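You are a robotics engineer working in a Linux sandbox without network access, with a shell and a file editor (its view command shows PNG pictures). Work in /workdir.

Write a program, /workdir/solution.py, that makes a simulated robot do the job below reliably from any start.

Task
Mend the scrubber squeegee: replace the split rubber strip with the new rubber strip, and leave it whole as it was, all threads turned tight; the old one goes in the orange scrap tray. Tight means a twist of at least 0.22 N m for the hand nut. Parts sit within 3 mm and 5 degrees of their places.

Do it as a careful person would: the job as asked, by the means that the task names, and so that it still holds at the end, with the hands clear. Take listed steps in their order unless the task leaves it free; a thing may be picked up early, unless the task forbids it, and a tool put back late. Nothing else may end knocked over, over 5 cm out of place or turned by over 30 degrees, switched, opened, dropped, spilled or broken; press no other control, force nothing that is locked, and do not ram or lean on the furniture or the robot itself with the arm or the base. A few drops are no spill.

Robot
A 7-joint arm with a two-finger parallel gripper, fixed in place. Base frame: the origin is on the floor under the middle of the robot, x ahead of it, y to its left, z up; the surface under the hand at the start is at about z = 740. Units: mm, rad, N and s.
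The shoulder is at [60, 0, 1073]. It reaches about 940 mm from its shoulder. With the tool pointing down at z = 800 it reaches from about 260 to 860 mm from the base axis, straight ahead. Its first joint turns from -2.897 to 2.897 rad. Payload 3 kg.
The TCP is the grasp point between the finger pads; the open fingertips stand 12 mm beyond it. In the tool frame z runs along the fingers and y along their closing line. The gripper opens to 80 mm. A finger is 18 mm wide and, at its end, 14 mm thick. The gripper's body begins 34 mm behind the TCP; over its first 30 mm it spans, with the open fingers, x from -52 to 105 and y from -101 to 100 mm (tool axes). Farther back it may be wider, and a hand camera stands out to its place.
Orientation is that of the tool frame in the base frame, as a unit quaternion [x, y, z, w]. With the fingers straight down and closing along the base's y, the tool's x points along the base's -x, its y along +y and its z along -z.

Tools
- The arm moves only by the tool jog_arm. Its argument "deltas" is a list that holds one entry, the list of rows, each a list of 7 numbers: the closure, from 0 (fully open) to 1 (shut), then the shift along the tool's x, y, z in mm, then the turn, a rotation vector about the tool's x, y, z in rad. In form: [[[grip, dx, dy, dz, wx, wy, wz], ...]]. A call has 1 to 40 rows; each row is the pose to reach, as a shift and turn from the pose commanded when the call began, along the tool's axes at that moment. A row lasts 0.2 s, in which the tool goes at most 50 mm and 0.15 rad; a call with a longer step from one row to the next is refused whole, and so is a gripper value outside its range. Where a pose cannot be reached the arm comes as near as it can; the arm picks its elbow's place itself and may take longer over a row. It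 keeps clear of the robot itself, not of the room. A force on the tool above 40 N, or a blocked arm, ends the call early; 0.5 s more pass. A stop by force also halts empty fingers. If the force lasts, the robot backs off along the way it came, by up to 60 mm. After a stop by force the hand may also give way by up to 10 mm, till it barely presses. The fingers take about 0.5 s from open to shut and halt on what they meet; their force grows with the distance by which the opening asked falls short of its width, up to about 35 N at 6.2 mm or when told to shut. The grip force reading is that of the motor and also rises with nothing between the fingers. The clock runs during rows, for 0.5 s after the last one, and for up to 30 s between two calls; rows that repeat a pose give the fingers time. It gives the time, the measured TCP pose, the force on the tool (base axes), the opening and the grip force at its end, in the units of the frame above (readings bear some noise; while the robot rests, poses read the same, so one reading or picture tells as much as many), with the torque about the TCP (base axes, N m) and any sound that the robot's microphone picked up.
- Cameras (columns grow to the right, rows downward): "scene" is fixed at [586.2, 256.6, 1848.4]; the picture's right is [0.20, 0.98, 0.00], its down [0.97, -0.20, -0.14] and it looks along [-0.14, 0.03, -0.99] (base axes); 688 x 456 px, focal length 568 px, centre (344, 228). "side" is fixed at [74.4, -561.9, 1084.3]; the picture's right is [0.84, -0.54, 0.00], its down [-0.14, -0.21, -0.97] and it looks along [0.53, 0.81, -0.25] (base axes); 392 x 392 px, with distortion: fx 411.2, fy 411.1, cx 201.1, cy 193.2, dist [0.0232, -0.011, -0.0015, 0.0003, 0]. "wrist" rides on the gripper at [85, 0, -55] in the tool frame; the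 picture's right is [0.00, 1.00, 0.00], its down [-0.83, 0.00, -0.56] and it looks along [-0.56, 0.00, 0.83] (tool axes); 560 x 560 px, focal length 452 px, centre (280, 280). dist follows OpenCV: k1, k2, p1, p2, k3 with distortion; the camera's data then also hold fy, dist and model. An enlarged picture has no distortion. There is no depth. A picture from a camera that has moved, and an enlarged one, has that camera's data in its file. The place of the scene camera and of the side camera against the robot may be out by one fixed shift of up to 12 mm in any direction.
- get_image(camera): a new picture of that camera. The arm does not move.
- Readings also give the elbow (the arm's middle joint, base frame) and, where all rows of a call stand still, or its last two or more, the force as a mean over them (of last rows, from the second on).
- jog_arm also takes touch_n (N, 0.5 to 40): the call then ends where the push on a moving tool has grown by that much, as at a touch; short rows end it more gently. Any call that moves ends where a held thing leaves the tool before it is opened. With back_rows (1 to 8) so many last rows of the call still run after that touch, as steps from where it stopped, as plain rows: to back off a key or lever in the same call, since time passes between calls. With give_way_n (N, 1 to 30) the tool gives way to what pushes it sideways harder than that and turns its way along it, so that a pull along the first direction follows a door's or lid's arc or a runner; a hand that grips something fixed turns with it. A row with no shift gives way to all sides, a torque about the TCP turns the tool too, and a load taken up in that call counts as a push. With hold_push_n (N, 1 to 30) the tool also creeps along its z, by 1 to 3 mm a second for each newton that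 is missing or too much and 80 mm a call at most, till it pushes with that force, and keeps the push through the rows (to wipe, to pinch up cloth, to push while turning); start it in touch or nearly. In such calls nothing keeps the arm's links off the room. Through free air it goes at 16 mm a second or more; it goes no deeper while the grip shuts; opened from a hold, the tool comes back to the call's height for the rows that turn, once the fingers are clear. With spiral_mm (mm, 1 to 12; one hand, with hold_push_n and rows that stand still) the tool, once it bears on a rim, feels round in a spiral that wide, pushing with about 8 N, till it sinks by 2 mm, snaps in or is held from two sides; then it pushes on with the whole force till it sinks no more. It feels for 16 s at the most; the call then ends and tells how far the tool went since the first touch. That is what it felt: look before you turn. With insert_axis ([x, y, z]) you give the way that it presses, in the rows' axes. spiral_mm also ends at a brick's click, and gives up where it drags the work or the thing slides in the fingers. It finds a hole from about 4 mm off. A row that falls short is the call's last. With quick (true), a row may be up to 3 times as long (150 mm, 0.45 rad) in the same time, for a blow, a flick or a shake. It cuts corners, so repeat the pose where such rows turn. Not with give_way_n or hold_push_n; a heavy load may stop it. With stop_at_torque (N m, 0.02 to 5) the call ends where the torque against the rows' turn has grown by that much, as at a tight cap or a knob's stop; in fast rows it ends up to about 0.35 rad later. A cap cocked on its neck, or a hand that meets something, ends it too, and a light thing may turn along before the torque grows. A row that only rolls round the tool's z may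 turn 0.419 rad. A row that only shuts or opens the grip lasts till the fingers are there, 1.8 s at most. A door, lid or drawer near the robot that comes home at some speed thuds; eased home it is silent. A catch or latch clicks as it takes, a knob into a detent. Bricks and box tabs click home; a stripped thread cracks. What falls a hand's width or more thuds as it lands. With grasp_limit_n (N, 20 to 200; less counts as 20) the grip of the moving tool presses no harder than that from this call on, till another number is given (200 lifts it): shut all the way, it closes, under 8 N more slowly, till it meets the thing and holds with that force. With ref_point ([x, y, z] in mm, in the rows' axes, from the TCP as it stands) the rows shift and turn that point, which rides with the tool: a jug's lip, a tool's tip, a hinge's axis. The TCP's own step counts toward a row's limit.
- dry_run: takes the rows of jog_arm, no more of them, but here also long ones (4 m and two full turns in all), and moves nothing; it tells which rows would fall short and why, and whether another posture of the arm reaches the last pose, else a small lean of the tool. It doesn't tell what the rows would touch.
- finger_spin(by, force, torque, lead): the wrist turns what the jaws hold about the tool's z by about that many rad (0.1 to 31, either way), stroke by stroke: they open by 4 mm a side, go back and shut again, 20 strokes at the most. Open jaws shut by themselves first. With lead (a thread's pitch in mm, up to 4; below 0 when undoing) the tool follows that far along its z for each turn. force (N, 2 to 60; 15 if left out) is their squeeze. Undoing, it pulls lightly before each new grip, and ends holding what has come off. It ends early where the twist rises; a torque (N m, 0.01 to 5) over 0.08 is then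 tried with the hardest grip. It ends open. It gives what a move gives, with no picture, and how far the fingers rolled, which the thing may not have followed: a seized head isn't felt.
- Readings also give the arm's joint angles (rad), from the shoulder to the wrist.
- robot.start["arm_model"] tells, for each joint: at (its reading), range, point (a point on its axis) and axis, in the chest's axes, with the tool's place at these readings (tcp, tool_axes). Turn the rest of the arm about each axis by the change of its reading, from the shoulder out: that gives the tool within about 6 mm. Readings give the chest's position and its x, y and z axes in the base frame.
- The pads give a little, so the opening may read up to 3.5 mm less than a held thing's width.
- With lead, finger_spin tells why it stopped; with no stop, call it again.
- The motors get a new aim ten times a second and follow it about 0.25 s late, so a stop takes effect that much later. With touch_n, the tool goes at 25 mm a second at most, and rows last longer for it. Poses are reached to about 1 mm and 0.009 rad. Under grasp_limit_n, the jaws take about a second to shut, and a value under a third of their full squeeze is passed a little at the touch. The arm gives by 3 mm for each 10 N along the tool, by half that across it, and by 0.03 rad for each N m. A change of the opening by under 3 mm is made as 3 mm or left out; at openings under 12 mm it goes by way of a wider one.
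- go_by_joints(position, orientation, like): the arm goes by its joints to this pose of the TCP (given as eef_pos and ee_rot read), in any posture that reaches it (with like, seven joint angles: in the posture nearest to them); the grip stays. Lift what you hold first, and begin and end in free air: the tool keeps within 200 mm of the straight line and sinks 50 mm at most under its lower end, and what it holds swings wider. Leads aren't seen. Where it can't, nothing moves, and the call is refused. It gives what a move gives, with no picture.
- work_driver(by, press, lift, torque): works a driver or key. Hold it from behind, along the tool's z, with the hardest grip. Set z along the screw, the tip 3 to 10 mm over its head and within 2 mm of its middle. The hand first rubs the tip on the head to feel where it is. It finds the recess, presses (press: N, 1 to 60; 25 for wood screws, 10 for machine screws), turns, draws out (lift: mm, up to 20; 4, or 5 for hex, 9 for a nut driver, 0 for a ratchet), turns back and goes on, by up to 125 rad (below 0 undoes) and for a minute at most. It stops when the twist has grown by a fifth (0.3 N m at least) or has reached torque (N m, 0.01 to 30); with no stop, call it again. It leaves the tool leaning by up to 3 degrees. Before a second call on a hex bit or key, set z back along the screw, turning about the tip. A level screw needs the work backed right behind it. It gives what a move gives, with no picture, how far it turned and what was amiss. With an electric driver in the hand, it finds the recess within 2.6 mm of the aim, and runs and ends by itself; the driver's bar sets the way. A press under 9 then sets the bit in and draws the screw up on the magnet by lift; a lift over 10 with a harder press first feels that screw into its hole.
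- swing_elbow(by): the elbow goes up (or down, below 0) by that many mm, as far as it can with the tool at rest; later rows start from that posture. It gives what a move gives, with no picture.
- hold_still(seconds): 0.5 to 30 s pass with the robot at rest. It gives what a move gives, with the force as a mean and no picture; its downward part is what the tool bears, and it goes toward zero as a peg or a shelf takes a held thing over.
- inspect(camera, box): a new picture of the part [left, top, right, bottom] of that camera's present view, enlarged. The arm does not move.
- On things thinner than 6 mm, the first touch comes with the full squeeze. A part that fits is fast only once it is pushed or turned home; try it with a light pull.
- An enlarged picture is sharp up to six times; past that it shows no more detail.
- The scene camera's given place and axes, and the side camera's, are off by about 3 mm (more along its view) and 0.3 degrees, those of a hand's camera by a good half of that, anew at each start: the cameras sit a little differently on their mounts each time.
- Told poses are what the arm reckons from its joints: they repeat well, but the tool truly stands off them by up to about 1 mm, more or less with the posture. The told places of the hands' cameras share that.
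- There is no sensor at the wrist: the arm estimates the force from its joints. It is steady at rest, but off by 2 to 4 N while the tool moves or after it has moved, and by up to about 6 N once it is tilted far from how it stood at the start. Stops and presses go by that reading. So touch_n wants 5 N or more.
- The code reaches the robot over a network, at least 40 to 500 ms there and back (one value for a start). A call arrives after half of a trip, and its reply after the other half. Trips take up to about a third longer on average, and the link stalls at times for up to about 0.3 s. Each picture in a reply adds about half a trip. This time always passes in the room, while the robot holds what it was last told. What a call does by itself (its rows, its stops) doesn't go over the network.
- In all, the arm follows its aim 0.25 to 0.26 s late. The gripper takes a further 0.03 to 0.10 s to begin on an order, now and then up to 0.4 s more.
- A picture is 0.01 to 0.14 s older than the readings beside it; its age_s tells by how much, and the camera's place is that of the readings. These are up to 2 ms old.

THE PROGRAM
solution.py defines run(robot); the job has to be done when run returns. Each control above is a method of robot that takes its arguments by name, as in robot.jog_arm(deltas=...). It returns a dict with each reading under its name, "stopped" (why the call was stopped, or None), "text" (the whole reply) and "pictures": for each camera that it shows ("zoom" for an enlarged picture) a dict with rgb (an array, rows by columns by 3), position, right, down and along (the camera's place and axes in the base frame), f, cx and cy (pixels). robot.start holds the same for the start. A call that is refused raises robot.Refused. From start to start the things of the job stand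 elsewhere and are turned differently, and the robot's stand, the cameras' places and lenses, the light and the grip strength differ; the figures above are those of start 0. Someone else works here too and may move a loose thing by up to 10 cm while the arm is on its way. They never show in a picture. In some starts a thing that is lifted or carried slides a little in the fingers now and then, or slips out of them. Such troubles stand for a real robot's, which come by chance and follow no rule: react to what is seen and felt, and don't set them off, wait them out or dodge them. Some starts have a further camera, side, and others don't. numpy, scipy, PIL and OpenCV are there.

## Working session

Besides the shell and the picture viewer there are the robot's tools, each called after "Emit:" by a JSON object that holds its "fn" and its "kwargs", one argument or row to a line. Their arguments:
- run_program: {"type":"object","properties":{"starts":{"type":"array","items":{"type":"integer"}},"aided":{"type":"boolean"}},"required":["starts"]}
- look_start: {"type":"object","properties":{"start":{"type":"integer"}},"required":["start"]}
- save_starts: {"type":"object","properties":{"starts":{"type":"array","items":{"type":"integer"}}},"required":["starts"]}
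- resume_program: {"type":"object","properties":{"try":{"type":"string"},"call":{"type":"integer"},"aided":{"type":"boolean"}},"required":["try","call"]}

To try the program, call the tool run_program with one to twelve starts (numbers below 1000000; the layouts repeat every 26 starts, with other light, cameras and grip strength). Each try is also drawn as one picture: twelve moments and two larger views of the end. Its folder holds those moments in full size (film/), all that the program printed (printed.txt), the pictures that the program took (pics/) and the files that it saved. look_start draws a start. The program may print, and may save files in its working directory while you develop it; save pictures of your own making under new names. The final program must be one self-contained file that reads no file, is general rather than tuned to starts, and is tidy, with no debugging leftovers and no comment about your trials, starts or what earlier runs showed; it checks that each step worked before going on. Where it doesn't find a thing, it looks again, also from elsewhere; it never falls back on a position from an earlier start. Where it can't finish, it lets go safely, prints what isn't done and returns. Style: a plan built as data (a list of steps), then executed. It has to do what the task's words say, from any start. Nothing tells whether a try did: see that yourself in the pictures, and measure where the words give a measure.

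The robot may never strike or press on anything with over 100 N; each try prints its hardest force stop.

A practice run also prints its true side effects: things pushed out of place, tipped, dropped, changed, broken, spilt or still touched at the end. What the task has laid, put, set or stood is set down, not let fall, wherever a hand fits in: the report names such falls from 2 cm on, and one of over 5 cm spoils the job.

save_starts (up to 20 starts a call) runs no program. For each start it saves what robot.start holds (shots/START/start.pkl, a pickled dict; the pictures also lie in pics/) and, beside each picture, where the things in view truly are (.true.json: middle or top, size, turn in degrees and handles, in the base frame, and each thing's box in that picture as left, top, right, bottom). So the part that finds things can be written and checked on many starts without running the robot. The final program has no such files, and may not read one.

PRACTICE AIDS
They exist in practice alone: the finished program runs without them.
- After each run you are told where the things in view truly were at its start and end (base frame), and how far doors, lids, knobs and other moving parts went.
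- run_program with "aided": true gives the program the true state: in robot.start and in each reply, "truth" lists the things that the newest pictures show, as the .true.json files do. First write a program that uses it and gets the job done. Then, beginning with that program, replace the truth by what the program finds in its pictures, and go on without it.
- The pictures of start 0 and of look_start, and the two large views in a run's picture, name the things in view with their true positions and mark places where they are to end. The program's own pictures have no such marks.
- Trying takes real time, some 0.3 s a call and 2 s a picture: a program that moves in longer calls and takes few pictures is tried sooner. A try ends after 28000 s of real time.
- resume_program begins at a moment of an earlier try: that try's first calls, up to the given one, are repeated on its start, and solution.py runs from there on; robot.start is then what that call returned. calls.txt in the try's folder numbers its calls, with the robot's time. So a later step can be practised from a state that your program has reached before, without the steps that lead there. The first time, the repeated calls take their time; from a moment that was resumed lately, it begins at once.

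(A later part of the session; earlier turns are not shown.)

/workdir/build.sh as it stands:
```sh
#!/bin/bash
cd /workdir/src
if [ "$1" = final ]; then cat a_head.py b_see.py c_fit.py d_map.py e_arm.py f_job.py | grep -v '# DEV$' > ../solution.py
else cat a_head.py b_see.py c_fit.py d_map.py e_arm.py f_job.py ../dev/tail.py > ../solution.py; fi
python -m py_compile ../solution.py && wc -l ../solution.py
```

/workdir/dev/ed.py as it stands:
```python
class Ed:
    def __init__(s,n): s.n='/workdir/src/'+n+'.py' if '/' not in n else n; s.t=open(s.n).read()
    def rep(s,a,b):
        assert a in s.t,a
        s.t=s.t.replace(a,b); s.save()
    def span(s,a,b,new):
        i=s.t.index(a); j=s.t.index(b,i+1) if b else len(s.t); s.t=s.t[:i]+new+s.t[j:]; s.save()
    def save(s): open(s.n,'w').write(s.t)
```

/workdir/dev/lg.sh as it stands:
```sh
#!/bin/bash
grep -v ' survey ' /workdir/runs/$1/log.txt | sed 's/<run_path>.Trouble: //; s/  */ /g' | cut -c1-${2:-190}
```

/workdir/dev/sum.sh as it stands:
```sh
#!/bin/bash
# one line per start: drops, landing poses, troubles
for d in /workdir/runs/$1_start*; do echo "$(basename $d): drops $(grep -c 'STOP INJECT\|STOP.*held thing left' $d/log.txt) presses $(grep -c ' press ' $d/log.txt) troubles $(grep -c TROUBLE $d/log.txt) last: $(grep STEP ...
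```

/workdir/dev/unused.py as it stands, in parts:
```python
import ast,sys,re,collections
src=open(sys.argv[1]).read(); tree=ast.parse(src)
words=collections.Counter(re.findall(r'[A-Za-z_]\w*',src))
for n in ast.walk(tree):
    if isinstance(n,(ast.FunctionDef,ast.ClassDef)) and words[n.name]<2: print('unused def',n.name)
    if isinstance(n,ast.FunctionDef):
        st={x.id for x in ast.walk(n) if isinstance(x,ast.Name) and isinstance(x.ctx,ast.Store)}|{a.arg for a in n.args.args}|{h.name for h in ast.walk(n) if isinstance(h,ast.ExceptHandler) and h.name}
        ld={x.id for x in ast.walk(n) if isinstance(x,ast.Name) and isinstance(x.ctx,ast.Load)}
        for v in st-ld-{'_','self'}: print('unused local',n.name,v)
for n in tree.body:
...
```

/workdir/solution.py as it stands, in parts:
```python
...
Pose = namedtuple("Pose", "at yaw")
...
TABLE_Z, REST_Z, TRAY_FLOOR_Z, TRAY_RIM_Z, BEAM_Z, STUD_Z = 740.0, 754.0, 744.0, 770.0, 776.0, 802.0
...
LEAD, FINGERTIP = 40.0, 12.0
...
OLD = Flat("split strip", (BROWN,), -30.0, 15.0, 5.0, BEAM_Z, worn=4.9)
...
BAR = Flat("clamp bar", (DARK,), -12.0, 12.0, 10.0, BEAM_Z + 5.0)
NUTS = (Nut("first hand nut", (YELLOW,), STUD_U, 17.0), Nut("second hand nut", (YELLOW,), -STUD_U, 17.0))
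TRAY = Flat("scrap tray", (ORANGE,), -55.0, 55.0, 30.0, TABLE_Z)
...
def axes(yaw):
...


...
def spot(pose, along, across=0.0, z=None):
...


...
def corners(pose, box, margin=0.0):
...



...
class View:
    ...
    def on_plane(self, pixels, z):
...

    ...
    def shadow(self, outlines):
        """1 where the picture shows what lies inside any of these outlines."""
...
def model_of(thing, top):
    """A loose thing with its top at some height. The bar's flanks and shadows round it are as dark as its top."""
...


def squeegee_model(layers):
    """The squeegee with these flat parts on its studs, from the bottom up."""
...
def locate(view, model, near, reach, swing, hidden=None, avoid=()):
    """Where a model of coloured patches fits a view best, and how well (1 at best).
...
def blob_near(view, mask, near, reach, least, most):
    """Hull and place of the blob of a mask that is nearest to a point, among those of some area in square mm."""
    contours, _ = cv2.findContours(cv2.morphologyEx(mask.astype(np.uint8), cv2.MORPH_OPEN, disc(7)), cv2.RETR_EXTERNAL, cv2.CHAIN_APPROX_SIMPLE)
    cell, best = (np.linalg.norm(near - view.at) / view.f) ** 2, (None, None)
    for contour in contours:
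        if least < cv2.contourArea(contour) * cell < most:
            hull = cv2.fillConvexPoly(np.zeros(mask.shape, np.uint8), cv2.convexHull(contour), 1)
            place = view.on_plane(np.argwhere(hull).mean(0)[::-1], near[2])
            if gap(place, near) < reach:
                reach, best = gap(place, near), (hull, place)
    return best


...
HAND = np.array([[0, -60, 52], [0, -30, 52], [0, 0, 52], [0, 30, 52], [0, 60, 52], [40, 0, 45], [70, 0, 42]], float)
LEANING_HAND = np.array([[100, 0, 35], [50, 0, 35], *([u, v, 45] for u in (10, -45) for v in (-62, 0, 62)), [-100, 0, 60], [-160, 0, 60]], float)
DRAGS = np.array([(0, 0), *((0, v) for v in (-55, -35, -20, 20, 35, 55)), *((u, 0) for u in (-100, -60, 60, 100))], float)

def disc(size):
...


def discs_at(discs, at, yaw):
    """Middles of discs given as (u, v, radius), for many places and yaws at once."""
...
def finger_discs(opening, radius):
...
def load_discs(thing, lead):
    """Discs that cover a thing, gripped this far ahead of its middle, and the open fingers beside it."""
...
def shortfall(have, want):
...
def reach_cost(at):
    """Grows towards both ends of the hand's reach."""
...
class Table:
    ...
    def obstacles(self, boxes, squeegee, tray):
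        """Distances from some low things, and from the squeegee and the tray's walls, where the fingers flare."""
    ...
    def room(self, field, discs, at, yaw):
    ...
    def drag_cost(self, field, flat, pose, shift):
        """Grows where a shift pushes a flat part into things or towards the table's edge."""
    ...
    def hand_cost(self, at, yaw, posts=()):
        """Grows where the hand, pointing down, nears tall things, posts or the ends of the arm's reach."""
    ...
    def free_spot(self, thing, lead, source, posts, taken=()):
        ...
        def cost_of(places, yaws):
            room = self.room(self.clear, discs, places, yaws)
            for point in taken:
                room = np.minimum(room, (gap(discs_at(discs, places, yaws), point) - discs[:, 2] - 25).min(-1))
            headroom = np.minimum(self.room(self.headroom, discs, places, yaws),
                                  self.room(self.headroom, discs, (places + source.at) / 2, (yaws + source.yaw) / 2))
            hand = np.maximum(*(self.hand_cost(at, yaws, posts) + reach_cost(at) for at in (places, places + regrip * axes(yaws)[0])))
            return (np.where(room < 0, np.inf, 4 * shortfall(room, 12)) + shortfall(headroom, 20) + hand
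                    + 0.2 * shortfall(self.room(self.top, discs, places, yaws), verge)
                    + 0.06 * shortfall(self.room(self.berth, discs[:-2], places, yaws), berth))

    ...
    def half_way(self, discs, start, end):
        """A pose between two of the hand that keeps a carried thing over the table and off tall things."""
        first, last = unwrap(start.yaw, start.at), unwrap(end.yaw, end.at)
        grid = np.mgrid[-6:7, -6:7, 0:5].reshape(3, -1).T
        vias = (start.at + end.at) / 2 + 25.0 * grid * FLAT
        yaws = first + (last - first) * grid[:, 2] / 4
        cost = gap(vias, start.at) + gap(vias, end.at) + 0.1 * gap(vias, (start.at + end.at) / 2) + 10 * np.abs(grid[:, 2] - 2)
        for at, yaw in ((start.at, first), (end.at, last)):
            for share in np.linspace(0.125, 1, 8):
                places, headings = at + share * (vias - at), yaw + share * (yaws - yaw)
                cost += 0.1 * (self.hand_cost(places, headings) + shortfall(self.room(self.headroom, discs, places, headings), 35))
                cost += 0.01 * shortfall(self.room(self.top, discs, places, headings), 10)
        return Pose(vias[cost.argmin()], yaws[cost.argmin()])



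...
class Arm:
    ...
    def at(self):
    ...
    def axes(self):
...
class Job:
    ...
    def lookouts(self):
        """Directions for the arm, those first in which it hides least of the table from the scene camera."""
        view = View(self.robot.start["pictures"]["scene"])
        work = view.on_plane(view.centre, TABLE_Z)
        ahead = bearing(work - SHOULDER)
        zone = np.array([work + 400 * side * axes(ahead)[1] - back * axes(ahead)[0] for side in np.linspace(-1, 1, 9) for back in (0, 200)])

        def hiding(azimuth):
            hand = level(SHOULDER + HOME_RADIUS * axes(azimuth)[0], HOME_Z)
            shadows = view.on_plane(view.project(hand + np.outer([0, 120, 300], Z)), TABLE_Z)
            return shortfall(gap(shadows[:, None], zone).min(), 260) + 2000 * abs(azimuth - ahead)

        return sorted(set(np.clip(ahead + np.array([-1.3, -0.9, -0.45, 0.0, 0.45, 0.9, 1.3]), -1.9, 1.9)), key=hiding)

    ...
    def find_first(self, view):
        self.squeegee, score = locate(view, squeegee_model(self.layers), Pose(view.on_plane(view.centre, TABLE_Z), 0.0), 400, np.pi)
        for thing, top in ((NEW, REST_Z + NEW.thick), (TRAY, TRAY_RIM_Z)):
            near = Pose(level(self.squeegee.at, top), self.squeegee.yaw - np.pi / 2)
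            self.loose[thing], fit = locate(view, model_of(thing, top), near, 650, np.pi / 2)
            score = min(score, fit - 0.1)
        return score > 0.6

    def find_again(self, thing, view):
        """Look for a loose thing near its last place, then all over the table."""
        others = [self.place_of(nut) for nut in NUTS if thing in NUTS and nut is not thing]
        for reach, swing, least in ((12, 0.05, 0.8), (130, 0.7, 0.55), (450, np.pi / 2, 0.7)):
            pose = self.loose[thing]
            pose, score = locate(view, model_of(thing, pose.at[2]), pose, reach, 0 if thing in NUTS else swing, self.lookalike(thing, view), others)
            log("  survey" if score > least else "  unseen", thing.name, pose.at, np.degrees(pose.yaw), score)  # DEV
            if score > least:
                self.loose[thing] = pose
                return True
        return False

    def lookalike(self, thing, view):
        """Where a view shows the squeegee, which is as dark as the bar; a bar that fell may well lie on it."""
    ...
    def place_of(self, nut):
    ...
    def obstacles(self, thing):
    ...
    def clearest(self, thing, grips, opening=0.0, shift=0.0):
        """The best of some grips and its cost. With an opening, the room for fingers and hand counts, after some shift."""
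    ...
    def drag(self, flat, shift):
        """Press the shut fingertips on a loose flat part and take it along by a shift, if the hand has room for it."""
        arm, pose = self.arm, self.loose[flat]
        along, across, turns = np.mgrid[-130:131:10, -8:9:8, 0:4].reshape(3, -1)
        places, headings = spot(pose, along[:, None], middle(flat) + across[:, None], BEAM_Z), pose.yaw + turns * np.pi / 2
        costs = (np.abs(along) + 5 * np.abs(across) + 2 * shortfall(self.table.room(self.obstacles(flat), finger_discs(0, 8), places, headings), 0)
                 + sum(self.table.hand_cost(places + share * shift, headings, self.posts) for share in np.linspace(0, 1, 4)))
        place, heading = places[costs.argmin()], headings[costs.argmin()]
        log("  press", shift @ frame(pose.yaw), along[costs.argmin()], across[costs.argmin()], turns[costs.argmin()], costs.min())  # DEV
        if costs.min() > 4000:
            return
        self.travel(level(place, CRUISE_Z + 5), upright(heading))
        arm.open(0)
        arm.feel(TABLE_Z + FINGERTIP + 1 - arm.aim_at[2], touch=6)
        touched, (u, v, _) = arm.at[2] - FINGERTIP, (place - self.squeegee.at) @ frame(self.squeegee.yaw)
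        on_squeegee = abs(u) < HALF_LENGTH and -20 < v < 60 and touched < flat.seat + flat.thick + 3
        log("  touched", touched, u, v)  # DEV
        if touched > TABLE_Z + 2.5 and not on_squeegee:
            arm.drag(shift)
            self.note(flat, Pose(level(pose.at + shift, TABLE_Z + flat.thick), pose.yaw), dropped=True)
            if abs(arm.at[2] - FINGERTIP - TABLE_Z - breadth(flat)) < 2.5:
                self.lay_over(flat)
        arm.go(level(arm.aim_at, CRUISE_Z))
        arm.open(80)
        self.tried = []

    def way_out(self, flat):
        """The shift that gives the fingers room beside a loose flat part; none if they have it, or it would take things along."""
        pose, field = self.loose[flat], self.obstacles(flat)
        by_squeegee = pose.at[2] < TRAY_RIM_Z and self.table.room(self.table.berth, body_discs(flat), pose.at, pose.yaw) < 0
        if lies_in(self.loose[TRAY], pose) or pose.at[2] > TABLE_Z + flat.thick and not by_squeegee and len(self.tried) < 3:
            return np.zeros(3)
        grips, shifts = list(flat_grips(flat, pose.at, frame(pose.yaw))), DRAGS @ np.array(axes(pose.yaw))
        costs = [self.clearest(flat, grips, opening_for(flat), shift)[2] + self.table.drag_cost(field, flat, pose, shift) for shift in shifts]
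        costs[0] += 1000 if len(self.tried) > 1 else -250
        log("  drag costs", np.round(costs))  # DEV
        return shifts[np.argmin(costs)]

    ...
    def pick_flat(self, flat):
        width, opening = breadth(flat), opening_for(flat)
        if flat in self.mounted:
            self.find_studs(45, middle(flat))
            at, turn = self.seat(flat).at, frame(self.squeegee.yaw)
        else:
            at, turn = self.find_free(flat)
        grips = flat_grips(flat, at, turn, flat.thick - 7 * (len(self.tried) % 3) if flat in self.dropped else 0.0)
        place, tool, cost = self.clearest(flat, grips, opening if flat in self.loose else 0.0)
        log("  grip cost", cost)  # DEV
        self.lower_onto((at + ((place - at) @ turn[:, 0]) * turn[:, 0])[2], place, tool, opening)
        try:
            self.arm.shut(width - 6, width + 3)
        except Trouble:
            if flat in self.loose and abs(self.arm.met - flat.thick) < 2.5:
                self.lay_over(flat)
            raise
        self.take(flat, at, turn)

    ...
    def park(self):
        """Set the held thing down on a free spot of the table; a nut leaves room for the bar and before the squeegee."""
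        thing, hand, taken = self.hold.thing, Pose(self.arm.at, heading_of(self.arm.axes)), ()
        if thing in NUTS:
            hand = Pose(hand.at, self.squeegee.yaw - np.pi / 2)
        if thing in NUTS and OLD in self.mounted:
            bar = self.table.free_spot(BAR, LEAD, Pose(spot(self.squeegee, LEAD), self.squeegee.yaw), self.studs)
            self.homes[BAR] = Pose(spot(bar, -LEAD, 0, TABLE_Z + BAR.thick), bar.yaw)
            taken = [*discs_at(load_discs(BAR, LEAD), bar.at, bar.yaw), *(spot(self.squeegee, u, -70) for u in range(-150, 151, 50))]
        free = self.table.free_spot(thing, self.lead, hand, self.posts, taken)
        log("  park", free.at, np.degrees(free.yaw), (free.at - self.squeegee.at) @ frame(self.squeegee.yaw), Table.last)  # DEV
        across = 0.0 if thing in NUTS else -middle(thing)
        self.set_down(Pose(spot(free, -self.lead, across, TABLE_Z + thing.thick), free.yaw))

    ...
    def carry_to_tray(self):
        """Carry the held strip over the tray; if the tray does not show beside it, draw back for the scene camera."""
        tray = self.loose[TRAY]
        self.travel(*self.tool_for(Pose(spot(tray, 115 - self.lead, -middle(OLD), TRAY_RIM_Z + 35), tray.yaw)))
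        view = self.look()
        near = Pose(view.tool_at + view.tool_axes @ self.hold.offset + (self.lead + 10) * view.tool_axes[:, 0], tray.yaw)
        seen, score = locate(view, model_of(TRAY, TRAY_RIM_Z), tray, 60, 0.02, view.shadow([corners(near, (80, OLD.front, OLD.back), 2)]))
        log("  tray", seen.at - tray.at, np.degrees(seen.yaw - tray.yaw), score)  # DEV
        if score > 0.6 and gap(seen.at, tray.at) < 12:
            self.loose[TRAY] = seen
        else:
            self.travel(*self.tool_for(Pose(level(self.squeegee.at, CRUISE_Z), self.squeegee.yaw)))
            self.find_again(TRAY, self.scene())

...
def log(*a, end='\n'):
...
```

```bash
cd /workdir/src; PYTHONPATH=../dev python - <<'EOF'
from ed import Ed
e=Ed('a_head'); e.t=e.t.rstrip('\n')+'\n\n'; e.save()
e=Ed('d_map'); e.t=e.t.rstrip('\n')+'\n'; e.save()
e=Ed('c_fit')
e.rep("""    contours, _ = cv2.findContours(cv2.morphologyEx(mask.astype(np.uint8), cv2.MORPH_OPEN, disc(7)), cv2.RETR_EXTERNAL, cv2.CHAIN_APPROX_SIMPLE)
""","""    blobs = cv2.morphologyEx(mask.astype(np.uint8), cv2.MORPH_OPEN, disc(7))
    contours, _ = cv2.findContours(blobs, cv2.RETR_EXTERNAL, cv2.CHAIN_APPROX_SIMPLE)
""")
e=Ed('d_map')
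e.rep("""for v in (-62, 0, 62)), [-100, 0, 60], [-160, 0, 60]], float)""","""for v in (-62, 0, 62)),
                         [-100, 0, 60], [-160, 0, 60]], float)""")
e.rep("""            hand = np.maximum(*(self.hand_cost(at, yaws, posts) + reach_cost(at) for at in (places, places + regrip * axes(yaws)[0])))
""","""            grips = places, places + regrip * axes(yaws)[0]
            hand = np.maximum(*(self.hand_cost(at, yaws, posts) + reach_cost(at) for at in grips))
""")
e.rep("""                cost += 0.1 * (self.hand_cost(places, headings) + shortfall(self.room(self.headroom, discs, places, headings), 35))
""","""                cost += 0.1 * self.hand_cost(places, headings)
                cost += 0.1 * shortfall(self.room(self.headroom, discs, places, headings), 35)
""")
e=Ed('f_job')
e.rep("""        zone = np.array([work + 400 * side * axes(ahead)[1] - back * axes(ahead)[0] for side in np.linspace(-1, 1, 9) for back in (0, 200)])
""","""        zone = np.array([spot(Pose(work, ahead), u, v) for u, v in product((0, -200), np.linspace(-400, 400, 9))])
""")
e.rep("""        self.squeegee, score = locate(view, squeegee_model(self.layers), Pose(view.on_plane(view.centre, TABLE_Z), 0.0), 400, np.pi)
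""","""        work = Pose(view.on_plane(view.centre, TABLE_Z), 0.0)
        self.squeegee, score = locate(view, squeegee_model(self.layers), work, 400, np.pi)
""")
e.rep("""            pose = self.loose[thing]
            pose, score = locate(view, model_of(thing, pose.at[2]), pose, reach, 0 if thing in NUTS else swing, self.lookalike(thing, view), others)
""","""            pose, score = locate(view, model_of(thing, last.at[2]), last, reach, 0 if thing in NUTS else swing, hidden, others)
""")
e.rep("""        others = [self.place_of(nut) for nut in NUTS if thing in NUTS and nut is not thing]
""","""        last, hidden = self.loose[thing], self.lookalike(thing, view)
        others = [self.place_of(nut) for nut in NUTS if thing in NUTS and nut is not thing]
""")
e.rep("""        costs = (np.abs(along) + 5 * np.abs(across) + 2 * shortfall(self.table.room(self.obstacles(flat), finger_discs(0, 8), places, headings), 0)
""","""        room = self.table.room(self.obstacles(flat), finger_discs(0, 8), places, headings)
        costs = (np.abs(along) + 5 * np.abs(across) + 2 * shortfall(room, 0)
""")
e.rep("""[2] + self.table.drag_cost(field, flat, pose, shift) for shift in shifts]
""","""[2] + self.table.drag_cost(field, flat, pose, shift)
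                 for shift in shifts]
""")
e.rep("""            taken = [*discs_at(load_discs(BAR, LEAD), bar.at, bar.yaw), *(spot(self.squeegee, u, -70) for u in range(-150, 151, 50))]
""","""            front = [spot(self.squeegee, u, -70) for u in range(-150, 151, 50)]
            taken = [*discs_at(load_discs(BAR, LEAD), bar.at, bar.yaw), *front]
""")
e.rep("""        seen, score = locate(view, model_of(TRAY, TRAY_RIM_Z), tray, 60, 0.02, view.shadow([corners(near, (80, OLD.front, OLD.back), 2)]))
""","""        hidden = view.shadow([corners(near, (80, OLD.front, OLD.back), 2)])
        seen, score = locate(view, model_of(TRAY, TRAY_RIM_Z), tray, 60, 0.02, hidden)
""")
e.rep("""        place, tool, cost = self.clearest(flat, grips, opening if flat in self.loose else 0.0)
        log("  grip cost", cost)  # DEV
""","""        place, tool, _ = self.clearest(flat, grips, opening if flat in self.loose else 0.0)
        log("  grip cost", _)  # DEV
""")
EOF
cd ..; ./build.sh final; python dev/unused.py solution.py; awk 'length($0)>130' solution.py | wc -l; grep -n 'log(' solution.py | grep -v 'np.log\|jog(' ; awk '/^$/{n++; if(n==3) print NR} !/^$/{n=0}' solution.py; ./build.sh
```

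```text
1686 ../solution.py
max line 130 over 130: 0 over 120: 42
['log(']
0
161:        """The class of each pixel: the palette's nearest in log(red / green) and log(green / blue), the table being grey."""
1834 ../solution.py
```

Emit:
{"fn": "run_program", "kwargs": {
  "starts": [400,401,402,403,404,405,406,407,408,409,410,411]
}}

```text
start 400: the program ran to its end; ended at 917 s after 615 calls; force stops 0; side effects: none; picture: runs/075_start400/film.png
truly, at the start (base frame, mm): scrubber squeegee middle [213.0, 650.0, 771.0], turned -52.0 degrees; new rubber strip middle [20.0, 781.0, 756.0], turned -147.0 degrees; clamp bar middle [202.0, 641.0, 786.0], turned -52.0 degrees; hand nut middle [141.0, 720.0, 799.0], turned -52.0 degrees; hand nut middle [264.0, 563.0, 799.0], turned -52.0 degrees; split rubber strip middle [196.0, 637.0, 778.0], turned -52.0 degrees; orange scrap tray top [507.0, 291.0, 744.0], turned -37.0 degrees; strip rest middle [20.0, 781.0, 747.0], turned -147.0 degrees; squeegee leaflet middle [458.0, 707.0, 873.0], turned -37.0 degrees
truly, at the end (base frame, mm): scrubber squeegee middle [213.0, 645.0, 771.0], turned -53.0 degrees; new rubber strip middle [196.0, 631.0, 778.0], turned -52.0 degrees; clamp bar middle [201.0, 635.0, 786.0], turned -52.0 degrees; hand nut middle [141.0, 716.0, 799.0], turned 117.0 degrees; hand nut middle [262.0, 556.0, 799.0], turned 109.0 degrees; split rubber strip middle [506.0, 291.0, 746.0], turned -127.0 degrees; orange scrap tray top [507.0, 291.0, 744.0], turned -37.0 degrees; scrap tray middle [507.0, 291.0, 755.0], turned -37.0 degrees
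lay the clamp bar on the studs: the clamp bar is not in its seat
The squeegee is mended.

start 401: the program ran to its end; ended at 870 s after 577 calls; force stops 0; side effects: none; picture: runs/075_start401/film.png
truly, at the start (base frame, mm): scrubber squeegee middle [461.0, 211.0, 771.0], turned -107.0 degrees; new rubber strip middle [537.0, 512.0, 756.0], turned 163.0 degrees; clamp bar middle [448.0, 215.0, 786.0], turned -107.0 degrees; hand nut middle [477.0, 311.0, 799.0], turned -107.0 degrees; hand nut middle [419.0, 120.0, 799.0], turned -107.0 degrees; split rubber strip middle [441.0, 217.0, 778.0], turned -107.0 degrees; orange scrap tray top [487.0, -124.0, 744.0], turned -79.0 degrees; scrap tray middle [487.0, -124.0, 755.0], turned -79.0 degrees
truly, at the end (base frame, mm): scrubber squeegee middle [460.0, 205.0, 771.0], turned -108.0 degrees; new rubber strip middle [440.0, 211.0, 778.0], turned -108.0 degrees; clamp bar middle [446.0, 208.0, 786.0], turned -108.0 degrees; hand nut middle [477.0, 304.0, 799.0], turned -105.0 degrees; hand nut middle [416.0, 114.0, 799.0], turned -128.0 degrees; split rubber strip middle [487.0, -124.0, 746.0], turned -170.0 degrees; orange scrap tray top [487.0, -124.0, 744.0], turned -79.0 degrees; scrap tray middle [487.0, -124.0, 755.0], turned -79.0 degrees
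The squeegee is mended.

start 402: the program ran to its end; ended at 841 s after 573 calls; force stops 0; side effects: none; picture: runs/075_start402/film.png
truly, at the start (base frame, mm): scrubber squeegee middle [492.0, 263.0, 771.0], turned -82.0 degrees; new rubber strip middle [435.0, 568.0, 756.0], turned -172.0 degrees; clamp bar middle [479.0, 261.0, 786.0], turned -82.0 degrees; hand nut middle [464.0, 360.0, 799.0], turned -82.0 degrees; hand nut middle [493.0, 162.0, 799.0], turned -82.0 degrees; split rubber strip middle [471.0, 260.0, 778.0], turned -82.0 degrees; orange scrap tray top [513.0, -10.0, 744.0], turned -92.0 degrees; strip rest middle [435.0, 568.0, 747.0], turned -172.0 degrees
truly, at the end (base frame, mm): scrubber squeegee middle [492.0, 259.0, 771.0], turned -83.0 degrees; new rubber strip middle [471.0, 256.0, 778.0], turned -83.0 degrees; clamp bar middle [478.0, 257.0, 786.0], turned -83.0 degrees; hand nut middle [465.0, 357.0, 799.0], turned -76.0 degrees; hand nut middle [491.0, 158.0, 799.0], turned -76.0 degrees; split rubber strip middle [515.0, -9.0, 746.0], turned 178.0 degrees; orange scrap tray top [513.0, -10.0, 744.0], turned -92.0 degrees
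The squeegee is mended.

start 403: the program ran to its end; ended at 975 s after 519 calls; force stops 0; side effects: none; picture: runs/075_start403/film.png
truly, at the start (base frame, mm): scrubber squeegee middle [342.0, 543.0, 771.0], turned -41.0 degrees; new rubber strip middle [100.0, 737.0, 756.0], turned -131.0 degrees; clamp bar middle [333.0, 532.0, 786.0], turned -41.0 degrees; hand nut middle [258.0, 598.0, 799.0], turned -41.0 degrees; hand nut middle [408.0, 467.0, 799.0], turned -41.0 degrees; split rubber strip middle [328.0, 527.0, 778.0], turned -41.0 degrees; orange scrap tray top [548.0, 334.0, 744.0], turned -36.0 degrees; scrap tray middle [548.0, 334.0, 755.0], turned -36.0 degrees
truly, at the end (base frame, mm): scrubber squeegee middle [345.0, 542.0, 771.0], turned -42.0 degrees; new rubber strip middle [331.0, 526.0, 778.0], turned -42.0 degrees; clamp bar middle [336.0, 533.0, 786.0], turned -42.0 degrees; hand nut middle [262.0, 599.0, 799.0], turned -71.0 degrees; hand nut middle [410.0, 465.0, 799.0], turned 134.0 degrees; split rubber strip middle [547.0, 336.0, 746.0], turned -125.0 degrees; orange scrap tray top [548.0, 334.0, 744.0], turned -36.0 degrees
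The squeegee is mended.

start 404: the program ran to its end; ended at 1009 s after 585 calls; force stops 0; side effects: none; picture: runs/075_start404/film.png
truly, at the start (base frame, mm): scrubber squeegee middle [343.0, 558.0, 771.0], turned -29.0 degrees; new rubber strip middle [64.0, 694.0, 756.0], turned -119.0 degrees; clamp bar middle [336.0, 546.0, 786.0], turned -29.0 degrees; hand nut middle [248.0, 593.0, 799.0], turned -29.0 degrees; hand nut middle [424.0, 498.0, 799.0], turned -29.0 degrees; split rubber strip middle [332.0, 539.0, 778.0], turned -29.0 degrees; orange scrap tray top [577.0, 341.0, 744.0], turned -39.0 degrees; strip rest middle [64.0, 694.0, 747.0], turned -119.0 degrees; squeegee leaflet middle [516.0, 714.0, 873.0], turned -42.0 degrees
truly, at the end (base frame, mm): scrubber squeegee middle [344.0, 560.0, 771.0], turned -29.0 degrees; new rubber strip middle [333.0, 541.0, 778.0], turned -29.0 degrees; clamp bar middle [337.0, 547.0, 786.0], turned -29.0 degrees; hand nut middle [249.0, 596.0, 799.0], turned -34.0 degrees; hand nut middle [424.0, 499.0, 799.0], turned 137.0 degrees; split rubber strip middle [576.0, 345.0, 746.0], turned -129.0 degrees; orange scrap tray top [577.0, 342.0, 744.0], turned -39.0 degrees
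The squeegee is mended.

start 405: the program ran to its end; ended at 936 s after 576 calls; force stops 0; side effects: none; picture: runs/075_start405/film.png
truly, at the start (base frame, mm): scrubber squeegee middle [206.0, 555.0, 771.0], turned -54.0 degrees; new rubber strip middle [64.0, 717.0, 756.0], turned -147.0 degrees; clamp bar middle [195.0, 546.0, 786.0], turned -54.0 degrees; hand nut middle [136.0, 627.0, 799.0], turned -54.0 degrees; hand nut middle [254.0, 466.0, 799.0], turned -54.0 degrees; split rubber strip middle [189.0, 542.0, 778.0], turned -54.0 degrees; orange scrap tray top [366.0, 344.0, 744.0], turned -45.0 degrees; scrap tray middle [366.0, 344.0, 755.0], turned -45.0 degrees
truly, at the end (base frame, mm): scrubber squeegee middle [208.0, 547.0, 771.0], turned -54.0 degrees; new rubber strip middle [190.0, 534.0, 778.0], turned -54.0 degrees; clamp bar middle [197.0, 539.0, 786.0], turned -54.0 degrees; hand nut middle [138.0, 620.0, 799.0], turned -52.0 degrees; hand nut middle [255.0, 458.0, 799.0], turned 96.0 degrees; split rubber strip middle [366.0, 344.0, 746.0], turned -134.0 degrees; orange scrap tray top [367.0, 345.0, 744.0], turned -45.0 degrees; scrap tray middle [367.0, 345.0, 755.0], turned -45.0 degrees
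The squeegee is mended.

start 406: the program ran to its end; ended at 874 s after 581 calls; force stops 0; side effects: none; picture: runs/075_start406/film.png
truly, at the start (base frame, mm): scrubber squeegee middle [583.0, 209.0, 771.0], turned -97.0 degrees; new rubber strip middle [609.0, 518.0, 756.0], turned 173.0 degrees; clamp bar middle [569.0, 211.0, 786.0], turned -97.0 degrees; hand nut middle [582.0, 310.0, 799.0], turned -97.0 degrees; hand nut middle [556.0, 112.0, 799.0], turned -97.0 degrees; split rubber strip middle [561.0, 212.0, 778.0], turned -97.0 degrees; orange scrap tray top [617.0, -160.0, 744.0], turned -95.0 degrees; strip rest middle [609.0, 518.0, 747.0], turned 173.0 degrees
truly, at the end (base frame, mm): scrubber squeegee middle [579.0, 218.0, 771.0], turned -97.0 degrees; new rubber strip middle [557.0, 221.0, 778.0], turned -97.0 degrees; clamp bar middle [566.0, 219.0, 786.0], turned -97.0 degrees; hand nut middle [577.0, 318.0, 799.0], turned 71.0 degrees; hand nut middle [553.0, 120.0, 799.0], turned 48.0 degrees; split rubber strip middle [616.0, -160.0, 746.0], turned 174.0 degrees; orange scrap tray top [617.0, -160.0, 744.0], turned -95.0 degrees
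The squeegee is mended.

start 407: the program ran to its end; ended at 1084 s after 577 calls; force stops 0; side effects: none; picture: runs/075_start407/film.png
truly, at the start (base frame, mm): scrubber squeegee middle [559.0, -135.0, 771.0], turned -152.0 degrees; new rubber strip middle [825.0, 25.0, 756.0], turned 118.0 degrees; clamp bar middle [553.0, -123.0, 786.0], turned -152.0 degrees; hand nut middle [641.0, -75.0, 799.0], turned -152.0 degrees; hand nut middle [465.0, -170.0, 799.0], turned -152.0 degrees; split rubber strip middle [549.0, -116.0, 778.0], turned -152.0 degrees; orange scrap tray top [343.0, -397.0, 744.0], turned -131.0 degrees; scrap tray middle [343.0, -397.0, 755.0], turned -131.0 degrees
truly, at the end (base frame, mm): scrubber squeegee middle [556.0, -136.0, 771.0], turned -152.0 degrees; new rubber strip middle [546.0, -116.0, 778.0], turned -152.0 degrees; clamp bar middle [550.0, -123.0, 786.0], turned -152.0 degrees; hand nut middle [638.0, -77.0, 799.0], turned -149.0 degrees; hand nut middle [461.0, -170.0, 799.0], turned -163.0 degrees; split rubber strip middle [343.0, -396.0, 746.0], turned 138.0 degrees; orange scrap tray top [344.0, -397.0, 744.0], turned -131.0 degrees
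The squeegee is mended.

start 408: the program ran to its end; ended at 1017 s after 578 calls; force stops 0; side effects: none; picture: runs/075_start408/film.png
truly, at the start (base frame, mm): scrubber squeegee middle [530.0, -235.0, 771.0], turned -136.0 degrees; new rubber strip middle [743.0, -9.0, 756.0], turned 134.0 degrees; clamp bar middle [520.0, -225.0, 786.0], turned -136.0 degrees; hand nut middle [592.0, -155.0, 799.0], turned -136.0 degrees; hand nut middle [448.0, -294.0, 799.0], turned -136.0 degrees; split rubber strip middle [515.0, -219.0, 778.0], turned -136.0 degrees; orange scrap tray top [281.0, -441.0, 744.0], turned -125.0 degrees; scrap tray middle [281.0, -441.0, 755.0], turned -125.0 degrees
truly, at the end (base frame, mm): scrubber squeegee middle [529.0, -237.0, 771.0], turned -137.0 degrees; new rubber strip middle [515.0, -222.0, 778.0], turned -137.0 degrees; clamp bar middle [520.0, -227.0, 786.0], turned -137.0 degrees; hand nut middle [593.0, -159.0, 799.0], turned -163.0 degrees; hand nut middle [447.0, -295.0, 799.0], turned -139.0 degrees; split rubber strip middle [281.0, -442.0, 746.0], turned 144.0 degrees; orange scrap tray top [281.0, -442.0, 744.0], turned -125.0 degrees; scrap tray middle [281.0, -442.0, 755.0], turned -125.0 degrees
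The squeegee is mended.

start 409: the program ran to its end; ended at 1006 s after 585 calls; force stops 0; side effects: none; picture: runs/075_start409/film.png
truly, at the start (base frame, mm): scrubber squeegee middle [602.0, 329.0, 771.0], turned -95.0 degrees; new rubber strip middle [605.0, 547.0, 756.0], turned 167.0 degrees; clamp bar middle [588.0, 331.0, 786.0], turned -95.0 degrees; hand nut middle [597.0, 430.0, 799.0], turned -95.0 degrees; hand nut middle [578.0, 231.0, 799.0], turned -95.0 degrees; split rubber strip middle [580.0, 331.0, 778.0], turned -95.0 degrees; orange scrap tray top [529.0, -170.0, 744.0], turned -88.0 degrees; scrap tray middle [529.0, -170.0, 755.0], turned -88.0 degrees
truly, at the end (base frame, mm): scrubber squeegee middle [598.0, 333.0, 771.0], turned -98.0 degrees; new rubber strip middle [578.0, 336.0, 778.0], turned -98.0 degrees; clamp bar middle [584.0, 336.0, 786.0], turned -98.0 degrees; hand nut middle [598.0, 434.0, 799.0], turned 73.0 degrees; hand nut middle [571.0, 236.0, 799.0], turned -128.0 degrees; split rubber strip middle [528.0, -169.0, 746.0], turned -179.0 degrees; orange scrap tray top [529.0, -170.0, 744.0], turned -88.0 degrees; scrap tray middle [529.0, -170.0, 755.0], turned -88.0 degrees
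The squeegee is mended.

start 410: the program ran to its end; ended at 1007 s after 555 calls; force stops 0; side effects: none; picture: runs/075_start410/film.png
truly, at the start (base frame, mm): scrubber squeegee middle [520.0, -144.0, 771.0], turned -143.0 degrees; new rubber strip middle [837.0, 68.0, 756.0], turned 127.0 degrees; clamp bar middle [512.0, -133.0, 786.0], turned -143.0 degrees; hand nut middle [592.0, -73.0, 799.0], turned -143.0 degrees; hand nut middle [432.0, -193.0, 799.0], turned -143.0 degrees; split rubber strip middle [507.0, -127.0, 778.0], turned -143.0 degrees; orange scrap tray top [421.0, -498.0, 744.0], turned -126.0 degrees; strip rest middle [837.0, 68.0, 747.0], turned 127.0 degrees
truly, at the end (base frame, mm): scrubber squeegee middle [519.0, -138.0, 771.0], turned -143.0 degrees; new rubber strip middle [507.0, -120.0, 778.0], turned -143.0 degrees; clamp bar middle [512.0, -126.0, 786.0], turned -143.0 degrees; hand nut middle [591.0, -67.0, 799.0], turned 30.0 degrees; hand nut middle [431.0, -186.0, 799.0], turned -178.0 degrees; split rubber strip middle [422.0, -496.0, 746.0], turned 144.0 degrees; orange scrap tray top [422.0, -499.0, 744.0], turned -126.0 degrees
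The squeegee is mended.

start 411: the program ran to its end; ended at 947 s after 571 calls; force stops 0; side effects: none; picture: runs/075_start411/film.png
truly, at the start (base frame, mm): scrubber squeegee middle [516.0, 242.0, 771.0], turned -98.0 degrees; new rubber strip middle [546.0, 550.0, 756.0], turned 172.0 degrees; clamp bar middle [502.0, 244.0, 786.0], turned -98.0 degrees; hand nut middle [516.0, 343.0, 799.0], turned -98.0 degrees; hand nut middle [488.0, 145.0, 799.0], turned -98.0 degrees; split rubber strip middle [495.0, 245.0, 778.0], turned -98.0 degrees; orange scrap tray top [571.0, -147.0, 744.0], turned -82.0 degrees; strip rest middle [546.0, 550.0, 747.0], turned 172.0 degrees; squeegee leaflet middle [752.0, 178.0, 873.0], turned -96.0 degrees
truly, at the end (base frame, mm): scrubber squeegee middle [513.0, 236.0, 771.0], turned -98.0 degrees; new rubber strip middle [492.0, 240.0, 778.0], turned -98.0 degrees; clamp bar middle [499.0, 237.0, 786.0], turned -98.0 degrees; hand nut middle [514.0, 337.0, 799.0], turned -99.0 degrees; hand nut middle [485.0, 139.0, 799.0], turned -122.0 degrees; split rubber strip middle [571.0, -147.0, 746.0], turned -172.0 degrees; orange scrap tray top [571.0, -147.0, 744.0], turned -82.0 degrees; scrap tray middle [571.0, -147.0, 755.0], turned -82.0 degrees
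The squeegee is mended.
```

```bash
cd /workdir; dev/sum.sh 075; grep -h -A2 -B8 TROUBLE runs/075_start400/log.txt | cut -c1-220; echo; grep -h 'tight ' runs/075_start*/log.txt | grep -v STEP | tr '\n' ' '; echo; grep -h ' mount \| still ' runs/075_start*/log.txt | sed 's/  */ /g' | cut -c1-220; grep 'survey squeegee\|STEP' runs/075_start406/log.txt
```

```text
075_start400: drops 0 presses 0 troubles 1 last: stand clear
075_start401: drops 0 presses 0 troubles 0 last: stand clear
075_start402: drops 0 presses 0 troubles 0 last: stand clear
075_start403: drops 0 presses 0 troubles 0 last: stand clear
075_start404: drops 0 presses 0 troubles 0 last: stand clear
075_start405: drops 0 presses 0 troubles 0 last: stand clear
075_start406: drops 0 presses 0 troubles 0 last: stand clear
075_start407: drops 0 presses 0 troubles 0 last: stand clear
075_start408: drops 0 presses 0 troubles 0 last: stand clear
075_start409: drops 0 presses 0 troubles 0 last: stand clear
075_start410: drops 0 presses 0 troubles 0 last: stand clear
075_start411: drops 0 presses 0 troubles 0 last: stand clear
[260 p58]   studs [[138.73 716.06 802. ] [262.75 560.47 802. ]] 198.97
[262 p59]   held clamp bar [-40.76 -0.24 3.61] [0.05 0.28 0.01]
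[262 p59]   miss 0.93 [[-0.84 -0.4 20.36] [-0.5 -0.13 20.39]] 0.12
[264 p60]   held clamp bar [-40.76 -0.23 3.69] [ 0.03 0.33 -0. ]
[264 p60]   miss 0.54 [[-0.02 -0.54 -0.82] [ 0.39 -0.21 -0.69]] 0.15
[266 p61]   threading 0.00 -0.50
[268 p61]   laid short 7.14
[272 p62]   laid [-0.1 -0.08 12.14] [ 0.09 -4.07]
[272 p62] TROUBLE <run_path>.Trouble: the clamp bar is not in its seat < carry_out lay_on match [0.67 9.92]
[276 p63]   survey first hand nut [251.22 402.9 757. ] -141.91 0.90
[276 p63]   survey second hand nut [405.4 492.73 757. ] -142.25 0.90

  tight 0.06 0.34   tight 0.03 0.35   tight 0.04 0.36   tight 0.00 0.31   tight 0.04 0.36   tight 0.08 0.32   tight 0.08 0.34   tight 0.07 0.31   tight 0.02 0.37   tight 0.06 0.38   tight -0.10 0.41   tight -0.08 0.34   tight 0.12 0.34   tight 0.08 0.35   tight 0.01 0.34   tight -0.04 0.36   tight 0.14 0.42   tight 0.11 0.31   tight -0.09 0.42   tight -0.11 0.33   tight 0.12 0.32   tight 0.10 0.35   tight 0.17 0.32   tight 0.04 0.41 
[28 p13] mount [ 1.29 0.14 -1.16 1.24 -4.01 2.3 ] [[263.56 562.55 807.7 ] [139.97 719.82 807.92]] 200.02 [[-1.92 -2.77 -0.3 ] [-2.14 -2.91 -0.08]]
[32 p14] still [[ 0.47 0.37 0. ] [-0.47 -0.37 0. ]]
[27 p13] mount [-1.92 0.22 -2.02 -1.57 -2.22 1.48] [[418.4 118.45 807.78] [476.53 309.6 807.8 ]] 199.79 [[ 0.9 -5.14 -0.22] [ 0.46 -5.22 -0.2 ]]
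[31 p14] still [[ 0.57 -0.17 0. ] [-0.57 0.17 0. ]]
[27 p13] mount [ 0.71 1.27 1.32 -2.24 4.99 1.9 ] [[492.66 161.47 808.02] [464.44 359.52 808.19]] 200.05 [[ 0.4 -8.1 0.02] [-0.15 -8.12 0.19]]
[31 p14] still [[0. 0. 0.] [0. 0. 0.]]
[28 p13] mount [-1.05 -2.21 1.33 1.59 -2.17 1.81] [[408.6 466.82 808.44] [258.16 598.67 808.2 ]] 200.04 [[-2.34 1.5 0.44] [-4.01 -0.32 0.2 ]]
[32 p14] still [[0. 0. 0.] [0. 0. 0.]]
[28 p13] mount [-1.49 1.54 -4.9 3.11 4.19 -4.36] [[424.97 498.24 807.43] [249.26 593.72 807.43]] 199.97 [[-0.52 3.06 -0.57] [-0.14 3.7 -0.57]]
[32 p14] still [[0. 0. 0.] [0. 0. 0.]]
[27 p13] mount [ 0.15 0.12 0.62 3.39 5.46 -0.05] [[254.63 465.21 807.79] [136.21 626.48 808.3 ]] 200.08 [[ 3.09 -5.15 -0.21] [ 1.97 -5.86 0.3 ]]
[31 p14] still [[0. 0. 0.] [0. 0. 0.]]
[27 p13] mount [ 1.78 -0.22 -2.22 6.99 0.24 1.41] [[555.62 112.39 807.64] [581.18 310.83 808.03]] 200.08 [[-3.51 7.17 -0.36] [-3.72 7.28 0.03]]
[31 p14] still [[0. 0. 0.] [0. 0. 0.]]
[27 p13] mount [ 0.61 -0.16 -0.73 1.63 2.82 2.2 ] [[ 464.66 -170.08 807.9 ] [ 640.69 -74.97 808.02]] 200.08 [[-9.68 2.98 -0.1 ] [-9.97 3.69 0.02]]
[31 p14] still [[0. 0. 0.] [0. 0. 0.]]
[27 p13] mount [ 0.32 -0.08 -2.66 1.63 0.13 1.01] [[ 448.18 -295.01 807.76] [ 592.03 -155.9 807.74]] 200.11 [[ 3.45 -1.91 -0.24] [ 4.22 -2.54 -0.26]]
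[31 p14] still [[0. 0. 0.] [0. 0. 0.]]
[27 p13] mount [ 0.52 0.19 1.79 0.84 -0.01 0.23] [[577.55 231.26 808.2 ] [596.77 430.35 808.16]] 200.02 [[-9.57 -1.3 0.2 ] [-9.76 -1.26 0.16]]
[31 p14] still [[0. 0. 0.] [0. 0. 0.]]
[27 p13] mount [ 0.49 -1.18 -0.18 2.63 -0.68 0.91] [[ 432.77 -192.64 808.1 ] [ 592.37 -71.91 808.07]] 200.13 [[-3.96 7.57 0.1 ] [-3.87 7.64 0.07]]
[31 p14] still [[0. 0. 0.] [0. 0. 0.]]
[27 p13] mount [-0.85 -0.52 2.04 1.78 -1.37 -0.67] [[487.48 143.95 808.1 ] [516.06 341.87 808.38]] 199.97 [[-3.72 -2.38 0.1 ] [-4.47 -2.3 0.38]]
[31 p14] still [[0. 0. 0.] [0. 0. 0.]]
[0 p0] STEP gauge the cameras
[2 p1]   survey squeegee [572.01 204.38 740. ] -97.40 0.87
[31 p14]   survey squeegee [572.01 204.38 740. ] -97.40 0.87
[31 p14] STEP take off the first hand nut
[33 p15]   survey squeegee [567.95 211.97 740. ] -97.40 0.87
[84 p22] STEP take off the second hand nut
[88 p23]   survey squeegee [567.21 214.09 740. ] -97.75 0.88
[147 p32] STEP take off the clamp bar
[151 p33]   survey squeegee [566.55 218.18 740. ] -96.26 0.89
[171 p37] STEP put the split strip in the scrap tray
[175 p38]   survey squeegee [565.65 218.67 740. ] -96.27 0.92
[204 p44] STEP lay the new strip on the studs
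[208 p45]   survey squeegee [566.66 217.64 740. ] -96.39 0.95
[244 p57] STEP lay the clamp bar on the studs
[248 p58]   survey squeegee [563.37 218.44 740. ] -96.15 0.92
[279 p68] STEP screw the first hand nut on tight
[283 p69]   survey squeegee [566.1 217.52 740. ] -96.60 0.85
[429 p83] STEP screw the second hand nut on tight
[433 p84]   survey squeegee [566.18 218.52 740. ] -97.28 0.84
[577 p98] STEP stand clear
[581 p99]   survey squeegee [565.34 219.62 740. ] -96.60 0.84
```

View /workdir/runs/075_start406/film.png

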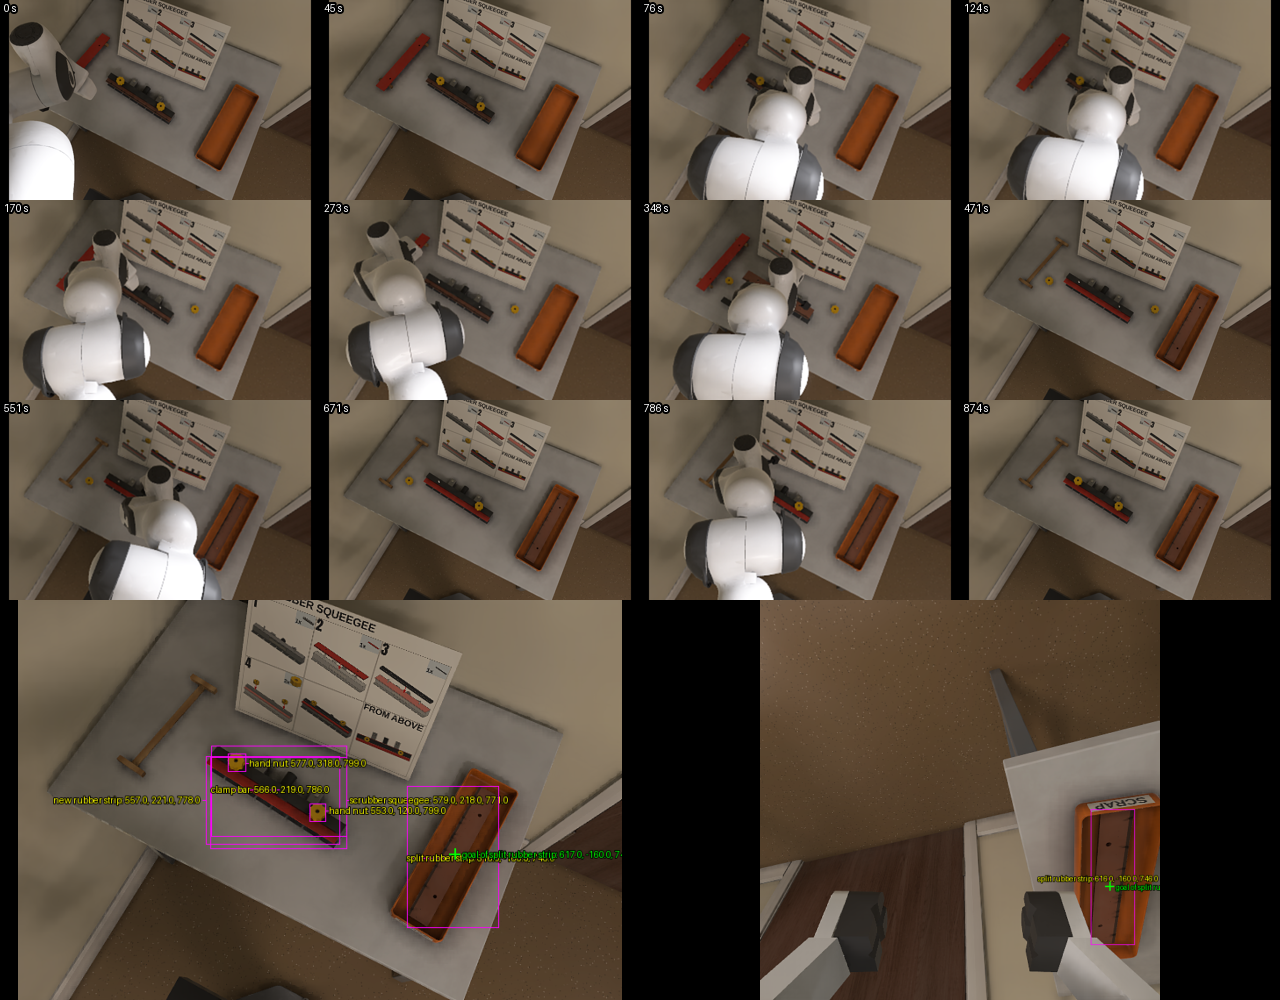

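```bash
cd /workdir; dev/lg.sh 075_start400 | sed -n '/STEP lay the new/,/STEP screw the first/p'; grep -h ' studs ' runs/07[45]_start*/log.txt | awk '{print $NF}' | sort -n | tr '\n' ' '
```

```text
[205 p42] STEP lay the new strip on the studs
[213 p44] near new strip [ 22.89 774.36 759. ] -147.64 0.98
[216 p45] flat [ 23.97 774.11 758.7 ] [-147.52 0.11] [50 50 49 49]
[216 p45] grip cost 0.00
[222 p46] held new strip [-40.64 -7.74 -1.41] [-0.17 -0.09 -0.04]
[227 p48] studs [[139.29 718.36 802. ] [263.11 560.13 802. ]] 200.92
[229 p49] held new strip [-40.64 -7.74 -1.41] [-0.06 -0.09 -0.04]
[229 p49] miss 0.41 [[-0.38 -0.17 20.4 ] [-0.13 0.02 19.71]] 0.09
[231 p50] held new strip [-40.6 -7.74 -1.41] [-0.06 -0.09 -0.04]
[231 p50] miss 0.56 [[-0.51 -0.24 0.44] [-0.21 -0.01 -0.28]] 0.11
[233 p51] threading 0.00 0.04
[235 p51] laid short -5.00
[239 p52] laid [0.17 0.13 0.14] [0.05 0.06]
[239 p52] STEP lay the clamp bar on the studs
[246 p54] near clamp bar [ 86.61 552.04 750. ] -51.25 1.00
[249 p55] flat [ 85.61 552.67 749.39] [-51.37 0.21] [52 52 52 52]
[249 p55] drag costs [-250. 16. 10. 6. 6. 10. 16. 422. 18. 18. 30.]
[249 p55] grip cost 0.00
[255 p56] held clamp bar [-40.72 -0.22 3.76] [ 0.1 0.36 -0.01]
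[260 p58] studs [[138.73 716.06 802. ] [262.75 560.47 802. ]] 198.97
[262 p59] held clamp bar [-40.76 -0.24 3.61] [0.05 0.28 0.01]
[262 p59] miss 0.93 [[-0.84 -0.4 20.36] [-0.5 -0.13 20.39]] 0.12
[264 p60] held clamp bar [-40.76 -0.23 3.69] [ 0.03 0.33 -0. ]
[264 p60] miss 0.54 [[-0.02 -0.54 -0.82] [ 0.39 -0.21 -0.69]] 0.15
[266 p61] threading 0.00 -0.50
[268 p61] laid short 7.14
[272 p62] laid [-0.1 -0.08 12.14] [ 0.09 -4.07]
[272 p62] TROUBLE the clamp bar is not in its seat < carry_out lay_on match [0.67 9.92]
[276 p63] unseen clamp bar [198.38 636.42 791. ] -49.72 0.65
[280 p64] near clamp bar [200.56 636.9 791. ] -51.10 0.72
[280 p64] near clamp bar [201.87 635.15 803.84] -50.64 0.68
[280 p64] rough [202.61 635.77 803.66] [-51.39 -4.5 ] [81 81 78 81]
[282 p65] flat [200.36 638.76 803.59] [-51.36 -4.34] [50 50 50 50]
[284 p66] near clamp bar [203.01 637.04 803.59] -51.36 0.69
[284 p66] near clamp bar [203.02 636.81 804.27] -51.25 0.69
[284 p66] rough [203.02 636.81 804.25] [-51.45 -4.16] [86 89 88 89]
[286 p67] flat [200.02 638.77 803.74] [-51.37 -4.55] [50 50 50 50]
[286 p67] grip cost 691.13
[292 p68] held clamp bar [-68.58 -0.4 -9.95] [ 0.03 -4.66 0.12]
[297 p70] studs [[139.52 717.62 802. ] [262.93 559.74 802. ]] 200.40
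[299 p71] held clamp bar [-68.53 -0.42 -10.06] [ 0.26 -4.71 0.14]
[299 p71] miss 1.33 [[ 0.85 -1.01 20.87] [ 0.97 -0.91 19.29]] 0.04
[301 p72] held clamp bar [-68.57 -0.42 -10.06] [ 0.38 -4.71 0.14]
[301 p72] miss 1.10 [[ 0.05 -1.1 0.12] [ 0.29 -0.9 -0.46]] 0.09
[303 p73] held clamp bar [-68.61 -0.42 -10.08] [ 0.39 -4.72 0.14]
[303 p73] miss 0.80 [[-0.78 0.19 -0.01] [-0.61 0.32 -0.58]] 0.06
[305 p74] held clamp bar [-68.57 -0.42 -10.08] [ 0.4 -4.72 0.14]
[305 p74] miss 0.30 [[ 0.15 -0.11 0.72] [ 0.3 0.01 0.05]] 0.06
[307 p75] threading 0.00 -0.00
[309 p75] laid short 8.43
[313 p76] laid [-0.11 -0.09 0.08] [0.05 0.15]
[313 p76] STEP screw the first hand nut on tight
198.71 198.97 199.10 199.30 199.32 199.33 199.35 199.53 199.59 199.59 199.65 199.65 199.65 199.69 199.71 199.72 199.75 199.75 199.78 199.80 199.80 199.80 199.81 199.81 199.83 199.83 199.85 199.86 199.86 199.88 199.88 199.90 199.90 199.91 199.93 199.94 199.94 199.95 199.95 199.96 199.96 199.97 199.97 199.98 199.98 199.98 199.99 200.00 200.01 200.03 200.03 200.04 200.04 200.05 200.05 200.06 200.06 200.06 200.08 200.10 200.11 200.11 200.12 200.12 200.13 200.17 200.17 200.18 200.19 200.19 200.20 200.21 200.22 200.23 200.23 200.25 200.27 200.28 200.29 200.33 200.35 200.37 200.37 200.39 200.40 200.42 200.43 200.47 200.47 200.48 200.51 200.52 200.52 200.53 200.63 200.92 201.05 
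```

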